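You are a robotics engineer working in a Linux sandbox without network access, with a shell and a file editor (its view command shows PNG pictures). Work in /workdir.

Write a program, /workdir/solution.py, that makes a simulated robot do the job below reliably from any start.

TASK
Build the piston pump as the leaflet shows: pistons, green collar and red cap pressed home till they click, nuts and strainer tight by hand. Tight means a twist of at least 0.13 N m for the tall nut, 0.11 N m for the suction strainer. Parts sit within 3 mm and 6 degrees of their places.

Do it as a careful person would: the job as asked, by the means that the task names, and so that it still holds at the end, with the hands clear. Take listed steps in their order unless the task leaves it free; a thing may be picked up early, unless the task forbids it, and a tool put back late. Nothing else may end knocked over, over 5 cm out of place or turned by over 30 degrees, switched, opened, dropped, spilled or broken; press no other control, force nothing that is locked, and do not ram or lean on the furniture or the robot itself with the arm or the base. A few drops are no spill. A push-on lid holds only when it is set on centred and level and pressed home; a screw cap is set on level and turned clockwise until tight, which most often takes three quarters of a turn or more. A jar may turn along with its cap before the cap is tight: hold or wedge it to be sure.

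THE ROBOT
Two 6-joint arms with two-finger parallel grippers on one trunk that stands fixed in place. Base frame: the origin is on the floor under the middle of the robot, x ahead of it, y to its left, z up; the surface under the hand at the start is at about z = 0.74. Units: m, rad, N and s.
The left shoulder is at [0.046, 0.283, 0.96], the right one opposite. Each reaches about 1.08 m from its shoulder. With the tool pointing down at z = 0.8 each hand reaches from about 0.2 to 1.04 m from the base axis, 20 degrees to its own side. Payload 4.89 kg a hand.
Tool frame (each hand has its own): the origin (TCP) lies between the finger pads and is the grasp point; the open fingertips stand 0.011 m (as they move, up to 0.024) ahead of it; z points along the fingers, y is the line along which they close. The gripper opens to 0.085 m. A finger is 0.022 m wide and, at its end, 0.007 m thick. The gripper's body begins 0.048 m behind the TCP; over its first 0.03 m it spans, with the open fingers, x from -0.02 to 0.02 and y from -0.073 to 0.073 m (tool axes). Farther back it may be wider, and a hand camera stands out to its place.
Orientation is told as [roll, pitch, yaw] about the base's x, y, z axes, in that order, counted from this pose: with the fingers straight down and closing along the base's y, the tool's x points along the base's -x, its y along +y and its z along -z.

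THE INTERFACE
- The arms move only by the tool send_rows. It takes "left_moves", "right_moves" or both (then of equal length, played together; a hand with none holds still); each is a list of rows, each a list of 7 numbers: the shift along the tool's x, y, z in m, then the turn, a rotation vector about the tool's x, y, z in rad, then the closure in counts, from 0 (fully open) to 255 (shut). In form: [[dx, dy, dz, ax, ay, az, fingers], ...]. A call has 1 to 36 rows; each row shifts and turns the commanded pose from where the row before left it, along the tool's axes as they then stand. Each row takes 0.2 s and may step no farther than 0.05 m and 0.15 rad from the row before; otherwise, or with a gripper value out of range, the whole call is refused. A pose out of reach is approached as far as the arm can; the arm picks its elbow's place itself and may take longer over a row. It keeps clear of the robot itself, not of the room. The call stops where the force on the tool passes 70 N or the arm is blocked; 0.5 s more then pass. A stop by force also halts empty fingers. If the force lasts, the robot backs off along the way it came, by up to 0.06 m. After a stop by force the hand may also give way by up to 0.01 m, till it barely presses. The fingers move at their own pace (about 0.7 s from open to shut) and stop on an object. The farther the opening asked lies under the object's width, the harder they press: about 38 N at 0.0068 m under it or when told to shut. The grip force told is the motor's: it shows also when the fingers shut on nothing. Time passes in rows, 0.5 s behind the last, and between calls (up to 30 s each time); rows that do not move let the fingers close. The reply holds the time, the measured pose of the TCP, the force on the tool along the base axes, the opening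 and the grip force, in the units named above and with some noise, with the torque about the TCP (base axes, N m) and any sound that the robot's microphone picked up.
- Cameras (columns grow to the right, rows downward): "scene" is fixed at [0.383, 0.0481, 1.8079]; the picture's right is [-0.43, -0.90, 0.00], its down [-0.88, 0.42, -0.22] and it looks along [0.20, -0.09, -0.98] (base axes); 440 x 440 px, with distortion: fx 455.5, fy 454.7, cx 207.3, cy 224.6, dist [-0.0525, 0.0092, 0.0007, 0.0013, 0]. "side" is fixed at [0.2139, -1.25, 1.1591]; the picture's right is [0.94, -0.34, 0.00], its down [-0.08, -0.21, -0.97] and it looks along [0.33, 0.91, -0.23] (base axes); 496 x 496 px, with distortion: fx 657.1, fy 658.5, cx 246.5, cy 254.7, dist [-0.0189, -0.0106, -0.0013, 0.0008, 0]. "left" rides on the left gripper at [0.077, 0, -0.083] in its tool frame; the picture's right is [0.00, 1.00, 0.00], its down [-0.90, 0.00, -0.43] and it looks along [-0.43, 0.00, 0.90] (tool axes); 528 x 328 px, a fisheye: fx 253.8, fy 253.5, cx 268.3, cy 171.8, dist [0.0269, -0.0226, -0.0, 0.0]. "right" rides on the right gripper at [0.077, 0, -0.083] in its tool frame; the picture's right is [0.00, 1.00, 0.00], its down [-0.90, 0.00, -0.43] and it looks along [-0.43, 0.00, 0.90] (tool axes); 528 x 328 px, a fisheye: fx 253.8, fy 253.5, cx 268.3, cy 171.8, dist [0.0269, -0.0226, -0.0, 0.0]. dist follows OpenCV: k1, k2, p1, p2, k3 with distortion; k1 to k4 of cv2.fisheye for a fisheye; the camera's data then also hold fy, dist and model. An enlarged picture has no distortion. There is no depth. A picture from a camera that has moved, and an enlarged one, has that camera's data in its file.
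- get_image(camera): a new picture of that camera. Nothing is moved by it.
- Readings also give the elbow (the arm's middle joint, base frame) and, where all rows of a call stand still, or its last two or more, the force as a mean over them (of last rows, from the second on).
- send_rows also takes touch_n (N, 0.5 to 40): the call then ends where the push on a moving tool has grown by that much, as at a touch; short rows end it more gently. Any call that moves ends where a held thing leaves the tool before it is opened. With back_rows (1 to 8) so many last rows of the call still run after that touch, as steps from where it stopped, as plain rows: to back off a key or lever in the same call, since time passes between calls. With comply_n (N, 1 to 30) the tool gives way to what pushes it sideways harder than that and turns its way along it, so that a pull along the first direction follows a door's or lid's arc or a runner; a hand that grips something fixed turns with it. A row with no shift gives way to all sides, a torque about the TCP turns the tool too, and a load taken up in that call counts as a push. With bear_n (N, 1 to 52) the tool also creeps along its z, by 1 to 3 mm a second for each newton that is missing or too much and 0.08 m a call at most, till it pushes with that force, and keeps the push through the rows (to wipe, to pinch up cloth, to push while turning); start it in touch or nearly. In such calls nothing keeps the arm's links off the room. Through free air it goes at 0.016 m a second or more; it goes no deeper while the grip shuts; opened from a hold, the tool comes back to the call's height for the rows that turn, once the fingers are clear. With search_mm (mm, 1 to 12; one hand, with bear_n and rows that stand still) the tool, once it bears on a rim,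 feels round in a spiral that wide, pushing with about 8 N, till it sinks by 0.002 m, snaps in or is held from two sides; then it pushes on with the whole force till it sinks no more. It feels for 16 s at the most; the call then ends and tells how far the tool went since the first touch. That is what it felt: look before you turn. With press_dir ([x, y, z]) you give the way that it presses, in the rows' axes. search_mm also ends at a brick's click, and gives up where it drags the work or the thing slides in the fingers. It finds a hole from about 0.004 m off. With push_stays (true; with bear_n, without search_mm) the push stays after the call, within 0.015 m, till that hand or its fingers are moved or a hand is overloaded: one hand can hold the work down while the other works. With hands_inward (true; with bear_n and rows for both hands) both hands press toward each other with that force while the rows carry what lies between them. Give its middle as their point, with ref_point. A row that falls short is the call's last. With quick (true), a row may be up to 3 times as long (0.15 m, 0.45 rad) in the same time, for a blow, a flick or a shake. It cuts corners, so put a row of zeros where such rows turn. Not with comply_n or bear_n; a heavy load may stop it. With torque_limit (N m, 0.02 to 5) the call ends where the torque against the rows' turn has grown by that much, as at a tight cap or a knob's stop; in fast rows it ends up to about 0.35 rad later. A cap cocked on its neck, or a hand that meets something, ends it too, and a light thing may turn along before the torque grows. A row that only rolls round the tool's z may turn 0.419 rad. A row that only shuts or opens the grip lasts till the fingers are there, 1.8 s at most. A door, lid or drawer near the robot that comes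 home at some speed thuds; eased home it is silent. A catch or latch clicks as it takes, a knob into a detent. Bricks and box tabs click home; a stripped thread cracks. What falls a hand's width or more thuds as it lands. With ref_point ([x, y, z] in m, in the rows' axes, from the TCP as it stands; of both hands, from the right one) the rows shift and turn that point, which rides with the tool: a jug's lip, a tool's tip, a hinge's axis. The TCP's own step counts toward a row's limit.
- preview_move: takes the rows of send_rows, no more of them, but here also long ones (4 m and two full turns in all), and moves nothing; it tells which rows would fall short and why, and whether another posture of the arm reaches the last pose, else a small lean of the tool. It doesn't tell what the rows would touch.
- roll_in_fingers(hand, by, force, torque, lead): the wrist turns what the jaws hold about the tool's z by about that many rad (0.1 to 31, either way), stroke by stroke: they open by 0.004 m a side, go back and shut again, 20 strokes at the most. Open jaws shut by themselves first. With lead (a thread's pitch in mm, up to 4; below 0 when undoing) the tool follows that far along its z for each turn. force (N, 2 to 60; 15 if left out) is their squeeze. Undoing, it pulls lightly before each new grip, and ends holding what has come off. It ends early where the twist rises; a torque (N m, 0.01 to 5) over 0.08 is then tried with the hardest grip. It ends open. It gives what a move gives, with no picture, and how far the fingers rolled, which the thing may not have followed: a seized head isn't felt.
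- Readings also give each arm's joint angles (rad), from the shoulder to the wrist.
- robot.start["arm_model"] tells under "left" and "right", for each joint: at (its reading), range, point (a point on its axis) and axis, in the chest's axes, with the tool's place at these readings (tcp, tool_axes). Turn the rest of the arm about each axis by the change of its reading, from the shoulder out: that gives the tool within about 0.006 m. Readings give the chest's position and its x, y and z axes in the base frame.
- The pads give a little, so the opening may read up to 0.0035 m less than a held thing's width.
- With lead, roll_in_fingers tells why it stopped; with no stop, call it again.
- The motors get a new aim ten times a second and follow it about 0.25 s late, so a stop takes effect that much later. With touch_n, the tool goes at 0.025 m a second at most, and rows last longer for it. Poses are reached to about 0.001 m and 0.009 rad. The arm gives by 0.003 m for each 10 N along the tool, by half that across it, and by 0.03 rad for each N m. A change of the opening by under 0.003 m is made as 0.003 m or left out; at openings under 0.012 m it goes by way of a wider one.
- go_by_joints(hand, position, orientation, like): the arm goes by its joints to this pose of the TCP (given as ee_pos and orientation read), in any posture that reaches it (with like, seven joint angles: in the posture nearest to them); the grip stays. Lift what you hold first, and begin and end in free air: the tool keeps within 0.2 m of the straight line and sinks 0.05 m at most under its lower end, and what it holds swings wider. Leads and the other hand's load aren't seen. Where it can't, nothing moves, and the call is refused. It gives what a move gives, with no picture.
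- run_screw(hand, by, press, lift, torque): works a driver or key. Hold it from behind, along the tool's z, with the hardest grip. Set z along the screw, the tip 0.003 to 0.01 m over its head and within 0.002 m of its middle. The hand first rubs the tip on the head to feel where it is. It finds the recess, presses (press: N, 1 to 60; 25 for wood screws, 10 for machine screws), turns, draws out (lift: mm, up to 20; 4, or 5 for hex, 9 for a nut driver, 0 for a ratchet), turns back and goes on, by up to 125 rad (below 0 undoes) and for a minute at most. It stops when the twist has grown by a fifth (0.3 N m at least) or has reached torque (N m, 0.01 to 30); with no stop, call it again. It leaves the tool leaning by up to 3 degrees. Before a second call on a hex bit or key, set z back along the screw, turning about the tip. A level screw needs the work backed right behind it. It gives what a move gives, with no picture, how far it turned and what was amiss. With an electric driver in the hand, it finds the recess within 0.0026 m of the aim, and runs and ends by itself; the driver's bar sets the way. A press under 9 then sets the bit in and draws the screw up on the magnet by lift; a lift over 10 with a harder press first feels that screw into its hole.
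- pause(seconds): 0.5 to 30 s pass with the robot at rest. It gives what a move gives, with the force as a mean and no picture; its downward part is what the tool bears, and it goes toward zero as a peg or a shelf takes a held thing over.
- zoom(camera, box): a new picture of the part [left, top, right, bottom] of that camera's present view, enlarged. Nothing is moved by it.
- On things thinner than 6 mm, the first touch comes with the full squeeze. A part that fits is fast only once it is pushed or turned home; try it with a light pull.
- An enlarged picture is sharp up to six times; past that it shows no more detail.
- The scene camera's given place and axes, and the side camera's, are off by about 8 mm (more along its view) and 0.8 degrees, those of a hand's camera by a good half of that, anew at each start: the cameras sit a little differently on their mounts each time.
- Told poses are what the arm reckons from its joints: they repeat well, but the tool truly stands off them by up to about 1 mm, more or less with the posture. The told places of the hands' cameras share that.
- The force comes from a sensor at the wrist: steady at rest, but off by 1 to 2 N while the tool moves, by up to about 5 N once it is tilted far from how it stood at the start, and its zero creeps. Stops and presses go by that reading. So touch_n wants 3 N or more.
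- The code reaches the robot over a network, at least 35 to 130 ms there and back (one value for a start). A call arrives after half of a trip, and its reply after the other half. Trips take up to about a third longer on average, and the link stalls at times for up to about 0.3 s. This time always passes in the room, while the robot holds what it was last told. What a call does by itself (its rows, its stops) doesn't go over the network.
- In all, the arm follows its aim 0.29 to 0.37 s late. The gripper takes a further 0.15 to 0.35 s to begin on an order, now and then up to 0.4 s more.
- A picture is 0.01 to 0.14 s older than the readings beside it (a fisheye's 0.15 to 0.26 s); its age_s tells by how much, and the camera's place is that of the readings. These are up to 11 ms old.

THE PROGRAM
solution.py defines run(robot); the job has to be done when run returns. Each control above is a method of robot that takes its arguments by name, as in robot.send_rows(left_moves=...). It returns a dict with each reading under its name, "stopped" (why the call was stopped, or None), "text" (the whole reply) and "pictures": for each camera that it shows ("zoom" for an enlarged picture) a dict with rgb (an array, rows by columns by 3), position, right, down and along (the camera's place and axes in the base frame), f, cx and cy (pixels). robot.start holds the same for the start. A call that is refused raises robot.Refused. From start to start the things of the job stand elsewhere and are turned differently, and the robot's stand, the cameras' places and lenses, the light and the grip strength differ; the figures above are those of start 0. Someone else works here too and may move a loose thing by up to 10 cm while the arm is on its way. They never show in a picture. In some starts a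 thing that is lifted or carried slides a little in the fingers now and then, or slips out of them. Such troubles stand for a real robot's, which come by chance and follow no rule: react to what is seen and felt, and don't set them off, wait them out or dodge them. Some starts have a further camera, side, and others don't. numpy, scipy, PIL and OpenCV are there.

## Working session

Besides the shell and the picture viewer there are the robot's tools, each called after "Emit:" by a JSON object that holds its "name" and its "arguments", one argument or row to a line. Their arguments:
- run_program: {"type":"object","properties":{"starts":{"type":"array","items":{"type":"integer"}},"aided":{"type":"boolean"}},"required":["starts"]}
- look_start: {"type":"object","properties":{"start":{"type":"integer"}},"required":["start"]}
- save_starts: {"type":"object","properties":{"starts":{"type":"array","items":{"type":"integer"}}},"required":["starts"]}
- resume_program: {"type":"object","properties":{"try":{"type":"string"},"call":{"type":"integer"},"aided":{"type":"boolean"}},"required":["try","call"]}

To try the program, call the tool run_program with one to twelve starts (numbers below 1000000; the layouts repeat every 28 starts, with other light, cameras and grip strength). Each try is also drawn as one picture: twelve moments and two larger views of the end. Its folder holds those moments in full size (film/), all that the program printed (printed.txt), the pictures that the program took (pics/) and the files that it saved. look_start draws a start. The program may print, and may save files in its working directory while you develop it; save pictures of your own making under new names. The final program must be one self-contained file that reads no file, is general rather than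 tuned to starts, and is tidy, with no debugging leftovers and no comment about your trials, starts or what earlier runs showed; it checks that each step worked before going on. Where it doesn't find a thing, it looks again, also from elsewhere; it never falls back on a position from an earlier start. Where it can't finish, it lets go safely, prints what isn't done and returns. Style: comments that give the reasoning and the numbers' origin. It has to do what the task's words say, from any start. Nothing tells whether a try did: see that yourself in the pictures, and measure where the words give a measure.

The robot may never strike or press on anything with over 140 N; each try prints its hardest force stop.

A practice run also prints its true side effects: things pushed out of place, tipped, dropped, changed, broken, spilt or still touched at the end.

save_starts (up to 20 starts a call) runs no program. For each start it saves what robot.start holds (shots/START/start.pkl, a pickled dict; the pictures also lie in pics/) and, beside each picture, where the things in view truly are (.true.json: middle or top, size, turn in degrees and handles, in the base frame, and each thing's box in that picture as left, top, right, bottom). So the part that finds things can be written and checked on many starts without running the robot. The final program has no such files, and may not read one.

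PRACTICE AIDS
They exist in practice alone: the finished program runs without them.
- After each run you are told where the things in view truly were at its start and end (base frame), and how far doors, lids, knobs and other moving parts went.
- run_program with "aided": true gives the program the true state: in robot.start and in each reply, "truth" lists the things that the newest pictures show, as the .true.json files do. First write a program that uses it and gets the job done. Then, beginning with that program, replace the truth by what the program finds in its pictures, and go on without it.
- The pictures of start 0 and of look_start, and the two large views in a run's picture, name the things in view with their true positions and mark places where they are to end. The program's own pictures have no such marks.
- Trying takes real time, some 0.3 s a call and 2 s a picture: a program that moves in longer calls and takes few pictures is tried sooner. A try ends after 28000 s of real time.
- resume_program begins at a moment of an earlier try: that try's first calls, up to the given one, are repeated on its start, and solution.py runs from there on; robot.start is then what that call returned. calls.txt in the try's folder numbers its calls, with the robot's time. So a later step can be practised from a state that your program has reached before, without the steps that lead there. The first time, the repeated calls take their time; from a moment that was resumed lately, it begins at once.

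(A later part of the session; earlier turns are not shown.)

```bash
cd /workdir && cat src/e_hand.py src/f_plan.py
```

```text
# ------------------------------------------------------------------------------------ the hands
# A hand's axes: origin at the TCP, z up the fingers, y along their closing, the camera behind (at -x).

class Trouble(Exception):
    """A step did not work; it may on another attempt."""


class Hand:
    FLIP = np.array([-1, 1, -1])                 # from the hand's axes to the tool's
    CAMERA = (-77, 0, 83)
    # The arm, from robot.start["arm_model"]: upper arm and forearm together, then the wrist's offsets.
    ARM, ASIDE, OUTWARD, WRIST = 817., 134., 100., 242.
    WOUND = 160 * DEG                            # the last joint has 175 degrees each way

    def __init__(self, robot, side):
        self.robot, self.side, self.sign = robot, side, 1 if side == "left" else -1
        self.offset, self.sounds = np.zeros(3), ""
        # The told places of TCP and camera disagree by a fixed shift of about 1 mm. Everything is found
        # with the camera, so the TCP's readings are brought into line with it.
        picture = self.read(robot.start)["pictures"][side]
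        self.offset = origin(camera_of(picture)) - apply(self.pose, self.CAMERA)
        self.read(robot.start)
        self.aim, self.closure = self.pose, 0    # what the robot was last told; its rows count from there
        self.arrivals = 0                        # how many free moves have confirmed that aim
        self.clear = None                        # where the last free move ended, if it did: a place to back out to
        self.load = None                         # the Grip, while it holds a part
        chest = np.array(robot.start["chest position"])
        self.base = (chest + robot.start["arm_model"][side]["point"][0]) * 1000
        self.lens = inverse(self.pose) @ camera_of(picture)
        self.fisheye = picture["f"], np.array([picture["cx"], picture["cy"]]), np.array(picture["rgb"].shape[1::-1])
        # The calibration: the camera's true place, the colour of grey, the housing as this arm reckons.
        self.mount_error, self.white, self.housing = np.eye(4), np.ones(3), None

    def read(self, reply):
        roll, pitch, yaw = reply[self.side + "_orientation"]
        self.pose = pose(np.array(reply[self.side + "_ee_pos"]) * 1000 + self.offset, yaw, pitch, roll)
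        self.opening = reply[self.side + "_grip_width"] * 1000
        self.force = length(reply[self.side + "_wrist_force"])
        self.torque = reply[self.side + "_wrist_torque"][2]       # against a clockwise turn
        self.sounds += reply.get("heard") or ""
        return reply

    # ---- what the arm can do

    def posture(self, frame):
        """The reach that the arm has to spare at this pose, and the angle of its last joint."""
        wrist = apply(frame, UP * self.WRIST) - self.base
        aside = np.arcsin(min(self.ASIDE / length(wrist[:2]), 1))
        ahead = polar(1, np.arctan2(wrist[1], wrist[0]) + self.sign * aside)
        outward = np.cross(np.cross(UP, ahead), frame[:3, 2])
        end = wrist - self.OUTWARD * outward / length(outward)
        return self.ARM - np.hypot(end @ ahead, end[2]), np.arctan2(-outward @ frame[:3, 1], outward @ frame[:3, 0])

    def spare_reach(self, frame):
        return self.posture(frame)[0]

    def twist(self, frame):
        return self.posture(frame)[1]

    def within_reach(self, frame, spare=15):
        """The pose, drawn towards the arm's base as far as need be."""
        inward = (self.base - origin(frame)) * [1, 1, 0]
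        for _ in range(200):
            if self.spare_reach(frame) >= spare:
                break
            frame = shifted(frame, inward * 5 / length(inward))
        return frame

    # ---- rows

    def row(self, move=np.eye(4)):
        turn = Rotation.from_matrix(move[:3, :3]).as_rotvec()
        return [*map(float, np.r_[self.FLIP * origin(move) / 1000, self.FLIP * turn]), self.closure]

    def rows_to(self, goal, step, eased=False):
        """Rows from the aim to the goal, turning the way round that the wrist allows."""
        start, end = (np.r_[origin(frame), Rotation.from_matrix(frame[:3, :3]).as_euler("xyz")[::-1]]
                      for frame in (self.aim, goal))
        change = end - start
        change[3] += 2 * np.pi * round((self.twist(goal) - self.twist(self.aim) - change[3]) / (2 * np.pi))
        count = max(length(change[:3]) / step, np.abs(change[3:]).sum() / 0.145, 0.5)
        shares = np.linspace(0, 1, int(np.ceil(count * (1.5 if eased else 1))) + 1)
        if eased:                                # starts and ends gently, at 1.5 times the mean speed midway
            shares = shares ** 2 * (3 - 2 * shares)
        frames = [pose(now[:3], *now[3:]) for now in start + shares[:, None] * change]
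        self.aim = goal
        return [self.row(inverse(a) @ b) for a, b in zip(frames, frames[1:])]

    def spin_rows(self, angle, pace=0.41):
        """Rows that only roll round the fingers, by at most pace each."""
        count = int(np.ceil(abs(angle) / pace))
        self.aim = self.aim @ pose(yaw=angle)
        return [self.row(pose(yaw=angle / max(count, 1)))] * count

    def finger_rows(self, opening):
        closure = int(np.clip(round((85 - opening) / 0.3333), 0, 255))       # 255 counts span the 85 mm
        changed, self.closure = closure != self.closure, closure
        return [self.row()] * changed

    def send(self, rows, **options):
        """Plays the rows; returns why they were stopped, or None."""
        for first in range(0, len(rows), 36):
            reply = self.read(self.robot.send_rows(**{self.side + "_moves": rows[first:first + 36]}, **options))
            if reply["stopped"]:
                self.aim, self.arrivals = self.pose, 0
            # The pads give by up to 3.5 mm; a nut may be caught across its corners.
            if self.load and ("left the tool" in (reply["stopped"] or "") or not -4.5 < self.opening - self.load.width < 3.2):
                self.aim, self.arrivals = self.pose, 0
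                raise Trouble(f"the {self.load.kind.name} is not in the fingers as it should be")
            if reply["stopped"]:
                return reply["stopped"]
        return None

    # ---- moves

    def move(self, *goals):
        """Through free air."""
        self.clear = None
        stopped = self.send([row for goal in goals for row in self.rows_to(goal, 45, eased=True)])
        miss = inverse(self.aim) @ self.pose
        if stopped or length(origin(miss)) > 10:
            self.aim, self.arrivals = self.pose, 0
            raise Trouble(f"the {self.side} arm did not get where it was sent: {stopped or 'out of reach'}")
        # After a contact the robot's aim is not known exactly. The arm arrives within 1 mm of it, by
        # chance on either side, so the mean of the arrivals since then tells it.
        self.arrivals = min(self.arrivals + 1, 5)
        self.aim = self.aim @ nudge(np.r_[origin(miss), Rotation.from_matrix(miss[:3, :3]).as_rotvec()] / self.arrivals)
        self.clear = goals[-1]

    def settle(self, goal):
        """Moves there, and asks once more if it stays off by more than the joints' steps or a touch explain."""
        for _ in range(3):
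            self.move(goal)
            if length(origin(self.pose) - origin(goal)) < 0.9 or self.force > 7:
                return
            self.arrivals = min(self.arrivals, 1)

    def feel(self, goal, touch=5., step=1.5):
        """Goes slowly till the goal or a touch; returns how far it stayed short."""
        way = origin(goal) - origin(self.aim)
        self.send(self.rows_to(goal, step), touch_n=touch)
        return float((origin(goal) - origin(self.pose)) @ way / max(length(way), 1e-6))

    def grope(self, way):
        """Feels round in a spiral for the hole beside which the held part has come down."""
        along = self.FLIP * (self.aim[:3, :3].T @ way)
        self.send([self.row()] * 8, bear_n=9, search_mm=3.5, press_dir=[float(v) for v in along])

    def turn(self, angle, pace, **options):
        """Turns clockwise round the fingers; returns how far it got."""
        before = self.twist(self.pose)
        self.send(self.spin_rows(-angle, pace), **options)
        return before - self.twist(self.pose)

    def unscrew(self):
        """Ends holding what has come off."""
        self.read(self.robot.roll_in_fingers(hand=self.side, by=-31, lead=-1.5, force=30))
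        self.aim, self.arrivals, self.closure = self.pose, 0, 255

    def open_to(self, opening):
        self.send(self.finger_rows(opening))

    def let_go(self):
        """Opens just enough to free the load, and draws the fingers back along themselves."""
        grip, self.load = self.load, None
        self.open_to(grip.width + 7)
        self.move(self.aim @ pose(UP * grip.rise()))

    # ---- the camera

    def view(self, box):
        self.read(self.robot.pause(seconds=0.5))                  # a picture is up to 0.26 s old
        picture = self.robot.zoom(camera=self.side, box=[int(round(v)) for v in box])["pictures"]["zoom"]
        return View(picture, self.pose, self.opening, self.mount_error, self.white, self.housing)

    def look(self, point, size):
        """An enlarged picture that spans size mm about the point."""
        f, centre, pixels = self.fisheye
        x, y, z = apply(inverse(self.pose @ self.lens @ self.mount_error), point)
        middle = centre + f * np.arctan2(np.hypot(x, y), z) * np.array([x, y]) / max(np.hypot(x, y), 1e-6)
        half = np.clip(f * np.arctan(size / 2 / length([x, y, z])), 44, 150)       # 44: six times enlarged
        middle = np.clip(middle, half, pixels - half)
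        return self.view([*(middle - half), *(middle + half)])

    def facing(self, point, distance, yaw, slant=25.5 * DEG):
        """The pose in which the camera looks at the point, so much off the vertical."""
        frame = pose(yaw=yaw, pitch=25.5 * DEG - slant)
        return self.within_reach(shifted(frame, point - apply(frame @ self.lens, UP * distance)))

# ------------------------------------------------------------------------------------- the plan

class Grip:
    """A hold on a part: across this width, the hand at this pose in the part's axes."""

    def __init__(self, kind, width, frame):
        self.kind, self.width, self.frame = kind, width, frame

    def rise(self):
        """How far the hand has to draw back for the fingertips to clear the part by 6 mm."""
        return apply(inverse(self.frame), self.kind.shape.points)[:, 2].max() + tip_depth(self.width) + 6


def grips(kind, width, tips):
    """Holds across this width, with the fingertips at each of these poses on the part."""
    return [Grip(kind, width, frame @ pose(UP * tip_depth(width))) for frame in tips]


def all_round(low, count=24):
    return [pose(UP * low, k * 2 * np.pi / count) for k in range(count)]


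# The holds in which a part can go to its place: as low on it as the fingers have room there.
GRIPS = [
    *grips(MAIN_BEARING, 42, all_round(5)),
    # Across its width the fingers keep 6 mm outward of its middle, to pass the stud at 192 degrees.
    *grips(ELEMENT, 30, [pose((6, 0, 12), turn) for turn in (0, np.pi)]),
    *grips(ELEMENT, 31.8, [pose((0, 0, 12), turn) for turn in (90 * DEG, -90 * DEG)]),
    # By head and spring, the pads 3 mm short of the spring's end. The hand leans back to pass the studs,
    # and may lean aside to pass a tall neighbour.
    *grips(PISTON, 14, [pose(pitch=-90 * DEG) @ pose(roll=roll) @ pose((-2, 0, -5), 0, -14 * DEG) for roll in span(12 * DEG, 12 * DEG)]),
    *grips(CAMSHAFT, 14, all_round(46)),
    *grips(CAM_BEARING, 38, all_round(8)),
    *grips(COLLAR, 33, all_round(2.8)),
    *grips(TUBE, 15, all_round(11)),
    # The ring is too wide for the hand: one finger goes into its hole, midway between two stud holes.
    *grips(RING, 41.3, [pose(polar(45.3, angle, 2.5), angle + side * 90 * DEG)
                        for angle in (np.array([[0], [126], [246]]) + span(20, 20)).ravel() * DEG for side in (-1, 1)]),
    *grips(NUT, 17, all_round(4, 6)),
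    *grips(CAP, 20, all_round(4)),
    *grips(STRAINER, 33.4, all_round(21)),
]
# Where a part that is not upright is taken, to be stood up: its width there, and how far from its foot.
WAISTS = {TUBE: (15, 15), PISTON: (14, 7), NUT: (17, 6), CAMSHAFT: (14, 52), CAP: (20, 9), STRAINER: (33.4, 20)}
LEAN_BACK, LEAN_OVER = 28 * DEG, 62 * DEG        # the camera, and the wrist, then just keep off the bench


def ready_grips(thing):
    return [grip for grip in GRIPS if grip.kind is thing.kind and not thing.askew]


def grips_on(thing, bench):
    """All the ways to hold a part as it rests, if only to put it down elsewhere."""
    kind, axis, ready = thing.kind, thing.frame[:3, 2], ready_grips(thing)
    if tilt_of(thing.frame) < 15 * DEG:          # with the pads' edges, where it stands close to something
        return ready + [Grip(kind, grip.width, grip.frame @ pose((aside, 0, 0))) for grip in ready for aside in (-7, 7)]

    def hold(width, along, turn, lean=0., aside=0.):
        middle = apply(thing.frame, UP * along)
        depth = (middle[2] - bench - thing.level - 1.5 - 11 * np.sin(lean)) / np.cos(lean)      # 1.5 mm to spare
        tips = pose(middle, np.arctan2(axis[1], axis[0]) + turn, -lean) @ pose((aside, 0, -min(depth, 6)))
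        return grips(kind, width, [inverse(thing.frame) @ tips])[0]
    # With its top towards the camera, the hand can stand it up by leaning over. With upright fingers, or by its
    # ends if it has rolled against something, it can at least be laid down elsewhere.
    return [*ready, hold(*WAISTS[kind], np.pi, np.clip(tilt_of(thing.frame) - LEAN_OVER, 0, LEAN_BACK)),
            *[hold(*WAISTS[kind], turn) for turn in (0, np.pi)],
            *[hold(kind.height, kind.height / 2, turn * DEG, aside=aside)
              for turn in (90, -90) for aside in (-6, 6) if tilt_of(thing.frame) > 60 * DEG]]


class Step:
    """A part and its place on the housing, and how it gets there.
    entry: it first meets its guide so far before that place.
    yaw: the hand's there, for a part that may sit turned any way.
    drop: it is let go so far before its place, where the fingers have no room to go on.
    force: the fingertips then push it home with this, opened by straddle and bearing top over its foot.
    click: whether that makes a sound.
    torque: it is screwed on instead, to this twist; run is the turn that takes it to its seat."""

    def __init__(self, kind, place, entry, yaw=None, drop=0., force=10., straddle=0., top=None, click=False, torque=0., run=0.):
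        self.kind, self.place, self.entry, self.yaw, self.drop = kind, place, entry, yaw, drop
        self.force, self.straddle, self.top, self.click = force, straddle, top or kind.height, click
        self.torque, self.run = torque, run
        self.way = place[:3, 2] * (1 if kind is PISTON else -1)


def leaflet():
    elements = [pose(yaw=angle) @ pose((DOWEL_CIRCLE - DOWELS_AT, 0, DECK)) for angle in ELEMENT_ANGLES]
    shaft = pose((0, 0, SEAT + 12 - 22), -90 * DEG)               # its flange rests on the main bearing
    ring = pose((0, 0, DECK + 26 + 14))                           # it rests on the tubes' shoulders
    # The twists are those asked for, with room for the 0.04 N m by which the wrist's sensor may be off.
    return [Step(MAIN_BEARING, pose((0, 0, SEAT)), DECK - SEAT, 0, drop=3.7, straddle=22),
            *[Step(ELEMENT, element, 16) for element in elements],
            *[Step(PISTON, element @ pose(BORE - [12, 0, 0], pitch=90 * DEG), 14, force=25, click=True) for element in elements],
            Step(CAMSHAFT, shaft, 22),
            Step(CAM_BEARING, shaft @ pose((THROW, 0, 24)), 14, 0, drop=8.5, straddle=27),
            Step(COLLAR, shaft @ pose((0, 0, 38)), 26, 0, drop=2, force=30, straddle=18, click=True),
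            *[Step(TUBE, element @ pose(PORT - 8 * UP), 8, 0, force=20) for element in elements],
            Step(RING, ring, STUD_TOP - ring[2, 3], force=30, straddle=62, top=12),
            *[Step(NUT, ring @ pose(polar(STUD_CIRCLE, angle, 12)), 13, torque=0.2, run=39) for angle in STUD_ANGLES],
            Step(CAP, ring @ pose((*OUTLET[:2], 18.5)), 10.6, 0, force=25, click=True),
            Step(STRAINER, ring @ pose((*NIPPLE[:2], 12)), 9, torque=0.17, run=20)]
```

```bash
cd /workdir && cat src/g_cell.py src/h_fetch.py
```

```text
# ------------------------------------------------------------------------- moving about the bench

def thinned(points, step):
    return np.unique(np.round(points / step), axis=0) * step


class Bench:
    """The two hands, and what they know of the things around the housing."""
    GAP = 4.                                     # between a pad and the part, before the fingers close
    # Where to look for parts, from the housing: a first round covers the mat, the rest overlap it.
    SPOTS = ([(x, y) for y in (300, 80, -170, -430) for x in (100, -110)]
             + [(0, y) for y in (-500, -300, -50, 190, 450)] + [(230, y) for y in (350, 100, -150, -420)])

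    def __init__(self, robot):
        self.hands = [Hand(robot, "left"), Hand(robot, "right")]
        self.active = self.hands[1]
        self.housing = pose((600, 0, 740))       # until it is found; the task gives the bench's height
        self.loose, self.fitted, self.slots = [], [], list(RACK_SLOTS)
        self.bare, self.snags = np.zeros((0, 3)), np.zeros((0, 3))    # points of free mat; where fingers were stopped
        self.leaflet = np.inf                    # the x of its foot

    # ---- what is in the way

    def pump(self):
        """Points on the housing, its fixture and all that has been fitted, in the housing's axes."""
        fixture = [Shape(6.).polygon(rectangle(-a, a, -a, a), z).points for a, z in ((91, 7.3), (80, 16))]
        return np.vstack([*fixture, HOUSING.points, *[apply(step.place, step.kind.shape.points) for step in self.fitted]])

    def obstacles(self, without=None):
        """Points on top of everything that stands on the bench."""
        things = [thing.outline for thing in self.loose if thing is not without]
        return np.vstack([self.snags, apply(self.housing, self.pump()), *things])

    def room(self, frame, opening, obstacles):
        """How far the hand, coming down along its fingers to this pose, keeps from the obstacles. Its outline
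        was measured: fingers 22 by 8 mm for the last 18 mm, widening to the knuckles; camera; body."""
        x, y, z = apply(inverse(frame), obstacles).T
        rise = z + tip_depth(opening)
        fingers = np.max([np.abs(x) - np.interp(rise, [18, 36, 38], [11, 13.5, 19.5]),
                          np.abs(y) - opening / 2 - np.interp(rise, [18, 48, 75], [8, 31, 42]), -rise,
                          np.minimum(opening / 2 - self.GAP - np.abs(y), 40 - rise)], axis=0)
        camera = np.max([np.abs(x + 83) - 20, np.abs(y) - 20, 77 - z], axis=0)
        return float(np.min([fingers, camera, np.maximum(np.hypot(x, y) - 58, 80 - z)]))

    def strain(self, hand, frame, opening=0., obstacles=None):
        """How awkward a pose is for the hand; infinite if it cannot be taken."""
        spare, twist = hand.posture(frame)
        spare = min(spare, hand.spare_reach(shifted(frame, UP * 50)))
        # The leaflet is a card some 0.45 m wide that leans back by a fifth of its height.
        x, y, z = apply(frame, [(-103, 0, 83), (0, 75, 55), (0, -75, 55), *loop(55, 260, 8)]).T
        hits = (x > self.leaflet + (z - self.housing[2, 3]) / 5 - 5) & (np.abs(y - self.housing[1, 3]) < 300)
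        # Leaning far over towards the robot, the forearm would come down to the bench.
        folded = tilt_of(frame) > 35 * DEG and frame[0, 2] < 0.49 * np.sin(tilt_of(frame))
        if spare < 3 or abs(twist) > hand.WOUND + 3 * DEG or hits.any() or folded:
            return np.inf
        room = 8 if obstacles is None else min(self.room(frame, opening, obstacles), 8)
        return np.inf if room < 0 else 8 - room + 2 - min(spare, 100) / 50 + 0.5 * abs(twist) + 0.3 * abs(yaw_of(frame))

    def around(self, point, without=None):
        """The obstacles near a point, continued down to the bench for the sake of a leaning hand."""
        tops = self.obstacles(without)
        tops = tops[np.linalg.norm((tops - point)[:, :2], axis=1) < 330]
        points = np.vstack([tops, *[thinned(tops, 3) - UP * depth for depth in range(15, 120, 15)]])
        return points[points[:, 2] > self.housing[2, 3]]

    def travel(self, hand, goal):
        """Up, across and down, no higher than what stands on the way asks for."""
        hang, spread = 25, 75 + 300 * np.sin(max(tilt_of(hand.aim), tilt_of(goal)))
        if hand.load:
            hang, spread = max(32, length(origin(hand.load.frame))), spread + hand.load.kind.radius
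        here, there = origin(hand.aim), origin(goal)
        corners = []
        for end in (here, there):                # a corner beside the leaflet is left and entered along x
            x, y = (end - origin(self.housing))[:2]
            if x > 60 and abs(y) > 280 and abs(here[1] - there[1]) > 100:
                corners.append(end - (x - 60, 0, 0))
        route = [here, *corners, there]
        passed = np.vstack([np.linspace(a, b, 30) for a, b in zip(route, route[1:])])
        tops = self.obstacles()
        near = cKDTree(passed[:, :2]).query(tops[:, :2])[0] < spread
        height = max(tops[near, 2].max(initial=self.housing[2, 3]) + hang + 12, min(here[2], there[2]))
        legs = [hand.aim]
        for point, turned in zip(route, [hand.aim] * (len(route) - 1) + [goal]):
            legs.append(hand.within_reach(shifted(turned, np.r_[point[:2], max(point[2], height)] - origin(turned)), 3))
        hand.move(*[b for a, b in zip(legs, legs[1:] + [goal]) if not np.allclose(a, b, atol=0.01)] or [goal])

    def rest(self, hand):
        """Sends a hand out of the way, high up on its own side."""
        aside = pose((400, hand.sign * 550, 1050))
        if length(origin(hand.aim) - origin(aside)) > 20:
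            self.travel(hand, aside)

    def use(self, hand):
        self.rest(self.hands[hand is self.hands[0]])
        self.active = hand

    def nearest_hand(self, frame):
        """The hand in use if it gets there with ease, else the one that has more reach to spare."""
        return max(self.hands, key=lambda hand: min(hand.spare_reach(frame), 100) + 30 * (hand is self.active)
                   + min(hand.sign * frame[1, 3] + 150, 0))

    # ---- looking

    def calibrate(self):
        """Finds the housing, and has each hand look at it from five sides."""
        right, found = self.hands[1], None
        self.use(right)
        for x, y in ((560, -100), (560, 150), (560, -350), (400, -100)):
            right.move(right.within_reach(pose((x, y, 1110))))
            found = find_housing(right.view((148, 0, 388, 240)), self.housing[2, 3])
            if found is not None:
                break
        else:
            raise Trouble("the housing was not found")
        self.housing = found
        for hand in self.hands[::-1]:
            self.use(hand)
            middle, views = apply(self.housing, UP * DECK), []
            for yaw, slant, distance in ((0, 25.5, 240), (0, 0, 240), (75, 25.5, 220), (0, 35, 320), (-75, 25.5, 220)):
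                self.travel(hand, hand.facing(middle, distance, yaw * DEG, slant * DEG))
                views.append(hand.look(middle, 190))
            hand.mount_error, hand.housing, share = calibrate(views, self.housing)
            if share < 0.6:
                raise Trouble(f"the {hand.side} camera could not be calibrated")
            deck = apply(hand.housing, np.vstack([loop(radius, DECK, 20) for radius in (30, 38, 45)]))
            hand.white = np.nanmedian(np.vstack([view.colours(deck) for view in views]), axis=0)
            self.housing = hand.housing

    def survey(self, spot, kinds, thorough=True):
        """Looks at 0.36 m of the bench about a spot, told from the housing, and notes what is there; if
        thorough, also faint matches and parts that have fallen over."""
        point = origin(self.housing) + (*spot, 0)
        # The hand stays upright, 0.32 m over the bench, and never goes farther ahead than the housing's rim.
        frame = pose(point + (min(-8, 60 - spot[0]), 0, 320))
        hand = self.nearest_hand(frame)
        self.use(hand)
        self.travel(hand, hand.within_reach(frame))
        hand.open_to(85)
        view = hand.look(point, 360)
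        others = [thing.outline for thing in self.loose if thing.kind not in [*kinds, TRAY] and thing.quality > LIKELY]
        things = things_in(view, kinds, [apply(hand.housing, self.pump()), *others], thorough)
        things = [thing for thing in things if thing.quality > (FAINT if thorough else LIKELY)]
        self.loose = distinct(self.loose + things)
        self.bare = thinned(np.vstack([self.bare, wide_patches(view, view.tint("mat"))]), (30, 30, 20))
        # A wide patch behind the housing that is no mat is the leaflet.
        for x, y, _ in wide_patches(view, 1 - view.tint("mat")) - origin(self.housing):
            if x > 170 and abs(y) < 150:
                self.leaflet = min(self.leaflet, self.housing[0, 3] + x - 25)

    def known(self, kind):
        things = [thing for thing in self.loose if thing.kind is kind]
        if kind is PISTON:
            things += [Thing(PISTON, rack.frame @ slot, rack.quality, rack=rack) for rack in self.known(RACK) for slot in self.slots]
        return things

    def missing(self):
        had = [thing.kind for kind in KINDS for thing in self.known(kind) if thing.quality > LIKELY]
        had += [step.kind for step in self.fitted]
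        return [kind for kind in KINDS if had.count(kind) < kind.count]

    def take_stock(self):
        for spot in self.SPOTS[:8]:
            self.survey(spot, [kind for kind in KINDS if kind is not PISTON], thorough=False)
        for spot in self.SPOTS[8:]:
            if self.missing():
                self.survey(spot, self.missing())

    def inspect(self, hand, thing, yaw):
        """Looks closely at a part, from two sides if need be, and corrects its pose. Forgets it if it is gone."""
        kind, obstacles = thing.kind, self.around(thing.middle)
        top = thing.outline[:, 2].max()
        over = [hand.within_reach(pose((*thing.middle[:2], top + 50 + 1.5 * max(kind.radius, 20) + higher), turn), 8)
                for turn in (yaw, 0) for higher in (0, 30, 60)]
        over = [frame for frame in over if self.strain(hand, frame) < np.inf and self.room(frame, 85, obstacles) > 8]
        self.use(hand)
        for frame in [*over[:1], hand.facing(thing.middle, 250, 0, 10 * DEG)]:
            self.travel(hand, frame)
            hand.open_to(85)
            view = hand.look(thing.middle, max(85, 2.6 * kind.radius, 1.6 * kind.height))
            found = locate(view, kind, thing.middle, thing.level, 10)
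            if found and found.quality > LIKELY:
                thing.frame, thing.quality = found.frame, found.quality
                if kind is RACK:
                    self.slots = [slot for slot in RACK_SLOTS if view.painted(thing.frame @ slot, PISTON.side.patches[:1]) > 0.5]
                return True
        self.loose.remove(thing)
        return False

    def built(self, hand):
        return [(step.kind.shape, hand.housing @ step.place) for step in self.fitted]

    def oversee(self, hand):
        """Brings the camera over the pump. The housing has some play in its fixture and shifts under a push."""
        middle = apply(hand.housing, UP * DECK)
        self.travel(hand, hand.facing(middle, 240, 0))
        hand.open_to(85)
        share, found = refine(hand.look(middle, 190), HOUSING, hand.housing, [2, 2, 0, 0, 0, 0.02], others=self.built(hand))
        if share > 0.5:
            change = inverse(hand.housing) @ found
            for each in self.hands:
                each.housing = each.housing @ change
            self.housing = hand.housing

# ------------------------------------------------------------------------------- fetching a part

class Fetcher(Bench):
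    def placing(self, hand, step, grip):
        """The hand's pose that puts the part, so held, in its place."""
        place, turn = hand.housing @ step.place, yaw_of(grip.frame)
        if step.torque:                          # with the wrist wound back for a first stroke
            place = pose(origin(place), hand.WOUND - 10 * DEG - hand.twist(pose(origin(place))) - turn)
        elif step.yaw is not None:
            place = pose(origin(place), yaw_of(hand.housing) + step.yaw - turn)
        return place @ grip.frame

    def picks(self, thing, holds):
        """Of these holds, the ways to pick a part up as (strain, hand, grip), the easiest first."""
        obstacles = self.around(thing.middle, without=thing.rack or thing)
        ways = [(self.strain(hand, thing.frame @ grip.frame, grip.width + 2 * self.GAP, obstacles)
                 + (hand is not self.active) + 3 * (grip not in GRIPS), hand, grip) for hand in self.hands for grip in holds]
        return sorted([way for way in ways if way[0] < np.inf], key=lambda way: way[0])

    def direct(self, thing, step):
        """The easiest (strain, hand, grip) that takes the part straight to its place, or None."""
        ways = [(strain + self.strain(hand, shifted(self.placing(hand, step, grip), UP * step.entry)) + 10 * abs(grip.frame[1, 2]), hand, grip)
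                for strain, hand, grip in self.picks(thing, ready_grips(thing))]
        return min([way for way in ways if way[0] < np.inf], key=lambda way: way[0], default=None)

    def rests_for(self, hand, grip, attitude, near, without=None):
        """Poses of this attitude on the free mat in which the hand can put the part down, the nearest first."""
        room = cKDTree(self.obstacles(without)[:, :2]).query(self.bare[:, :2])[0]
        spots = self.bare[room > grip.kind.radius + 30, :2]
        for spot in sorted(spots, key=lambda spot: length(spot - near[:2])):
            rests = [pose((*spot, hand.housing[2, 3]), turn) @ attitude for turn in span(np.pi, 30 * DEG)[1:]]
            rest = min(rests, key=lambda rest: self.strain(hand, rest @ grip.frame))
            if self.strain(hand, rest @ grip.frame) < np.inf:
                if self.strain(hand, rest @ grip.frame, grip.width + 7, self.around(origin(rest), without)) < np.inf:
                    yield rest

    def plan(self, thing, step):
        """The hand and grip to pick a part with, and where to put it down first if it cannot go straight to
        its place: because it lies on its side, or is out of reach of the hand that gets to the pump."""
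        way = self.direct(thing, step)
        if way:
            return *way[1:], None
        kind, bench = thing.kind, self.housing[2, 3]
        picks = self.picks(thing, grips_on(thing, bench))

        def leading(attitude, ways):
            return [way for way in ways if tilt_of(attitude @ way[2].frame) < LEAN_OVER + 18 * DEG]
        upright, as_it_lies = kind.rests[0][0], shifted(thing.frame, -np.r_[thing.middle[:2], bench + thing.level])
        for attitude in (upright, as_it_lies):
            for _, hand, grip in leading(attitude, picks)[:6]:
                for rest in self.rests_for(hand, grip, attitude, thing.middle, thing):
                    moved = Thing(kind, rest)
                    if self.direct(moved, step) or moved.askew and leading(upright, self.picks(moved, grips_on(moved, bench))):
                        return hand, grip, rest
        return None, None, None

    def grasp(self, hand, thing, grip):
        """Lowers the open fingers round a part and closes them."""
        kind, pick = thing.kind, thing.frame @ grip.frame
        before = pick @ pose(UP * grip.rise())
        hand.open_to(grip.width + 2 * self.GAP)
        if tilt_of(pick) > 5 * DEG:
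            self.travel(hand, before)
        hand.settle(before)
        self.loose = [other for other in self.loose if other is not thing]
        if kind is not PISTON:                   # of a piston the fingers now hide too much
            view = hand.look(thing.middle, max(85, 2.6 * kind.radius))
            look = kind.look(thing.frame)
            if max(scan(view, look.shape, [thing.frame], grid(1.4, 0.7), 0.7), default=[1])[0] < 0.3 * look.clarity:
                raise Trouble(f"the {kind.name} is no longer where it was")
        if hand.feel(pick, step=3) > 1.5:
            tips = [(0, side * (hand.opening / 2 + 4), -tip_depth(hand.opening)) for side in (-1, 1)]
            self.snags = np.vstack([self.snags, apply(hand.pose, tips)])
            raise Trouble(f"the fingers met something on their way to the {kind.name}")
        # The hand has arrived a little off, which counts except across the pads: they centre the part.
        miss = inverse(pick) @ hand.pose
        hand.load = Grip(kind, grip.width, grip.frame @ shifted(miss, (0, -miss[1, 3], 0)))
        hand.open_to(0)
        if thing.rack:
            self.slots = [slot for slot in self.slots if not np.allclose(thing.rack.frame @ slot, thing.frame)]
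            if hand.feel(shifted(hand.aim, -17 * thing.frame[:3, 2]), touch=10, step=3) > 3:
                hand.let_go()
                self.slots = RACK_SLOTS          # to be counted anew
                raise Trouble("the piston did not come out of the rack")
            hand.clear = hand.aim

    def put_down(self, hand, rest):
        kind, goal = hand.load.kind, rest @ hand.load.frame
        self.travel(hand, shifted(goal, UP * 20))
        hand.feel(shifted(goal, -UP * 5), step=3)
        self.loose.append(Thing(kind, rest))
        hand.let_go()

    def fetch(self, step):
        """Finds a part for this step and picks it up; returns the hand that holds it."""
        kind, spots, seen, misses = step.kind, list(self.SPOTS), None, 0
        for _ in range(60):
            things = self.known(kind)
            if not things:
                if not spots:
                    break
                self.survey(spots.pop(0), self.missing())
                continue
            thing = max(things, key=lambda thing: (thing.quality > LIKELY, -(self.direct(thing, step) or [99])[0]))
            hand, grip, rest = self.plan(thing, step)
            looker, target = hand or self.nearest_hand(pose(thing.middle)), thing.rack or thing
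            if seen != (looker, target):         # a hand goes by its own camera only
                seen = looker, target
                if not self.inspect(looker, target, yaw_of(thing.frame @ grip.frame) if grip else 0) and misses < 3:
                    misses += 1
                    self.survey((thing.middle - origin(self.housing))[:2], self.missing())
            elif hand is None:
                raise Trouble(f"the fingers have no way to get at the {kind.name}")
            else:
                self.grasp(hand, thing, grip)
                if rest is None:
                    return hand
                self.put_down(hand, rest)
                seen = None
        raise Trouble(f"no {kind.name} was found")
```

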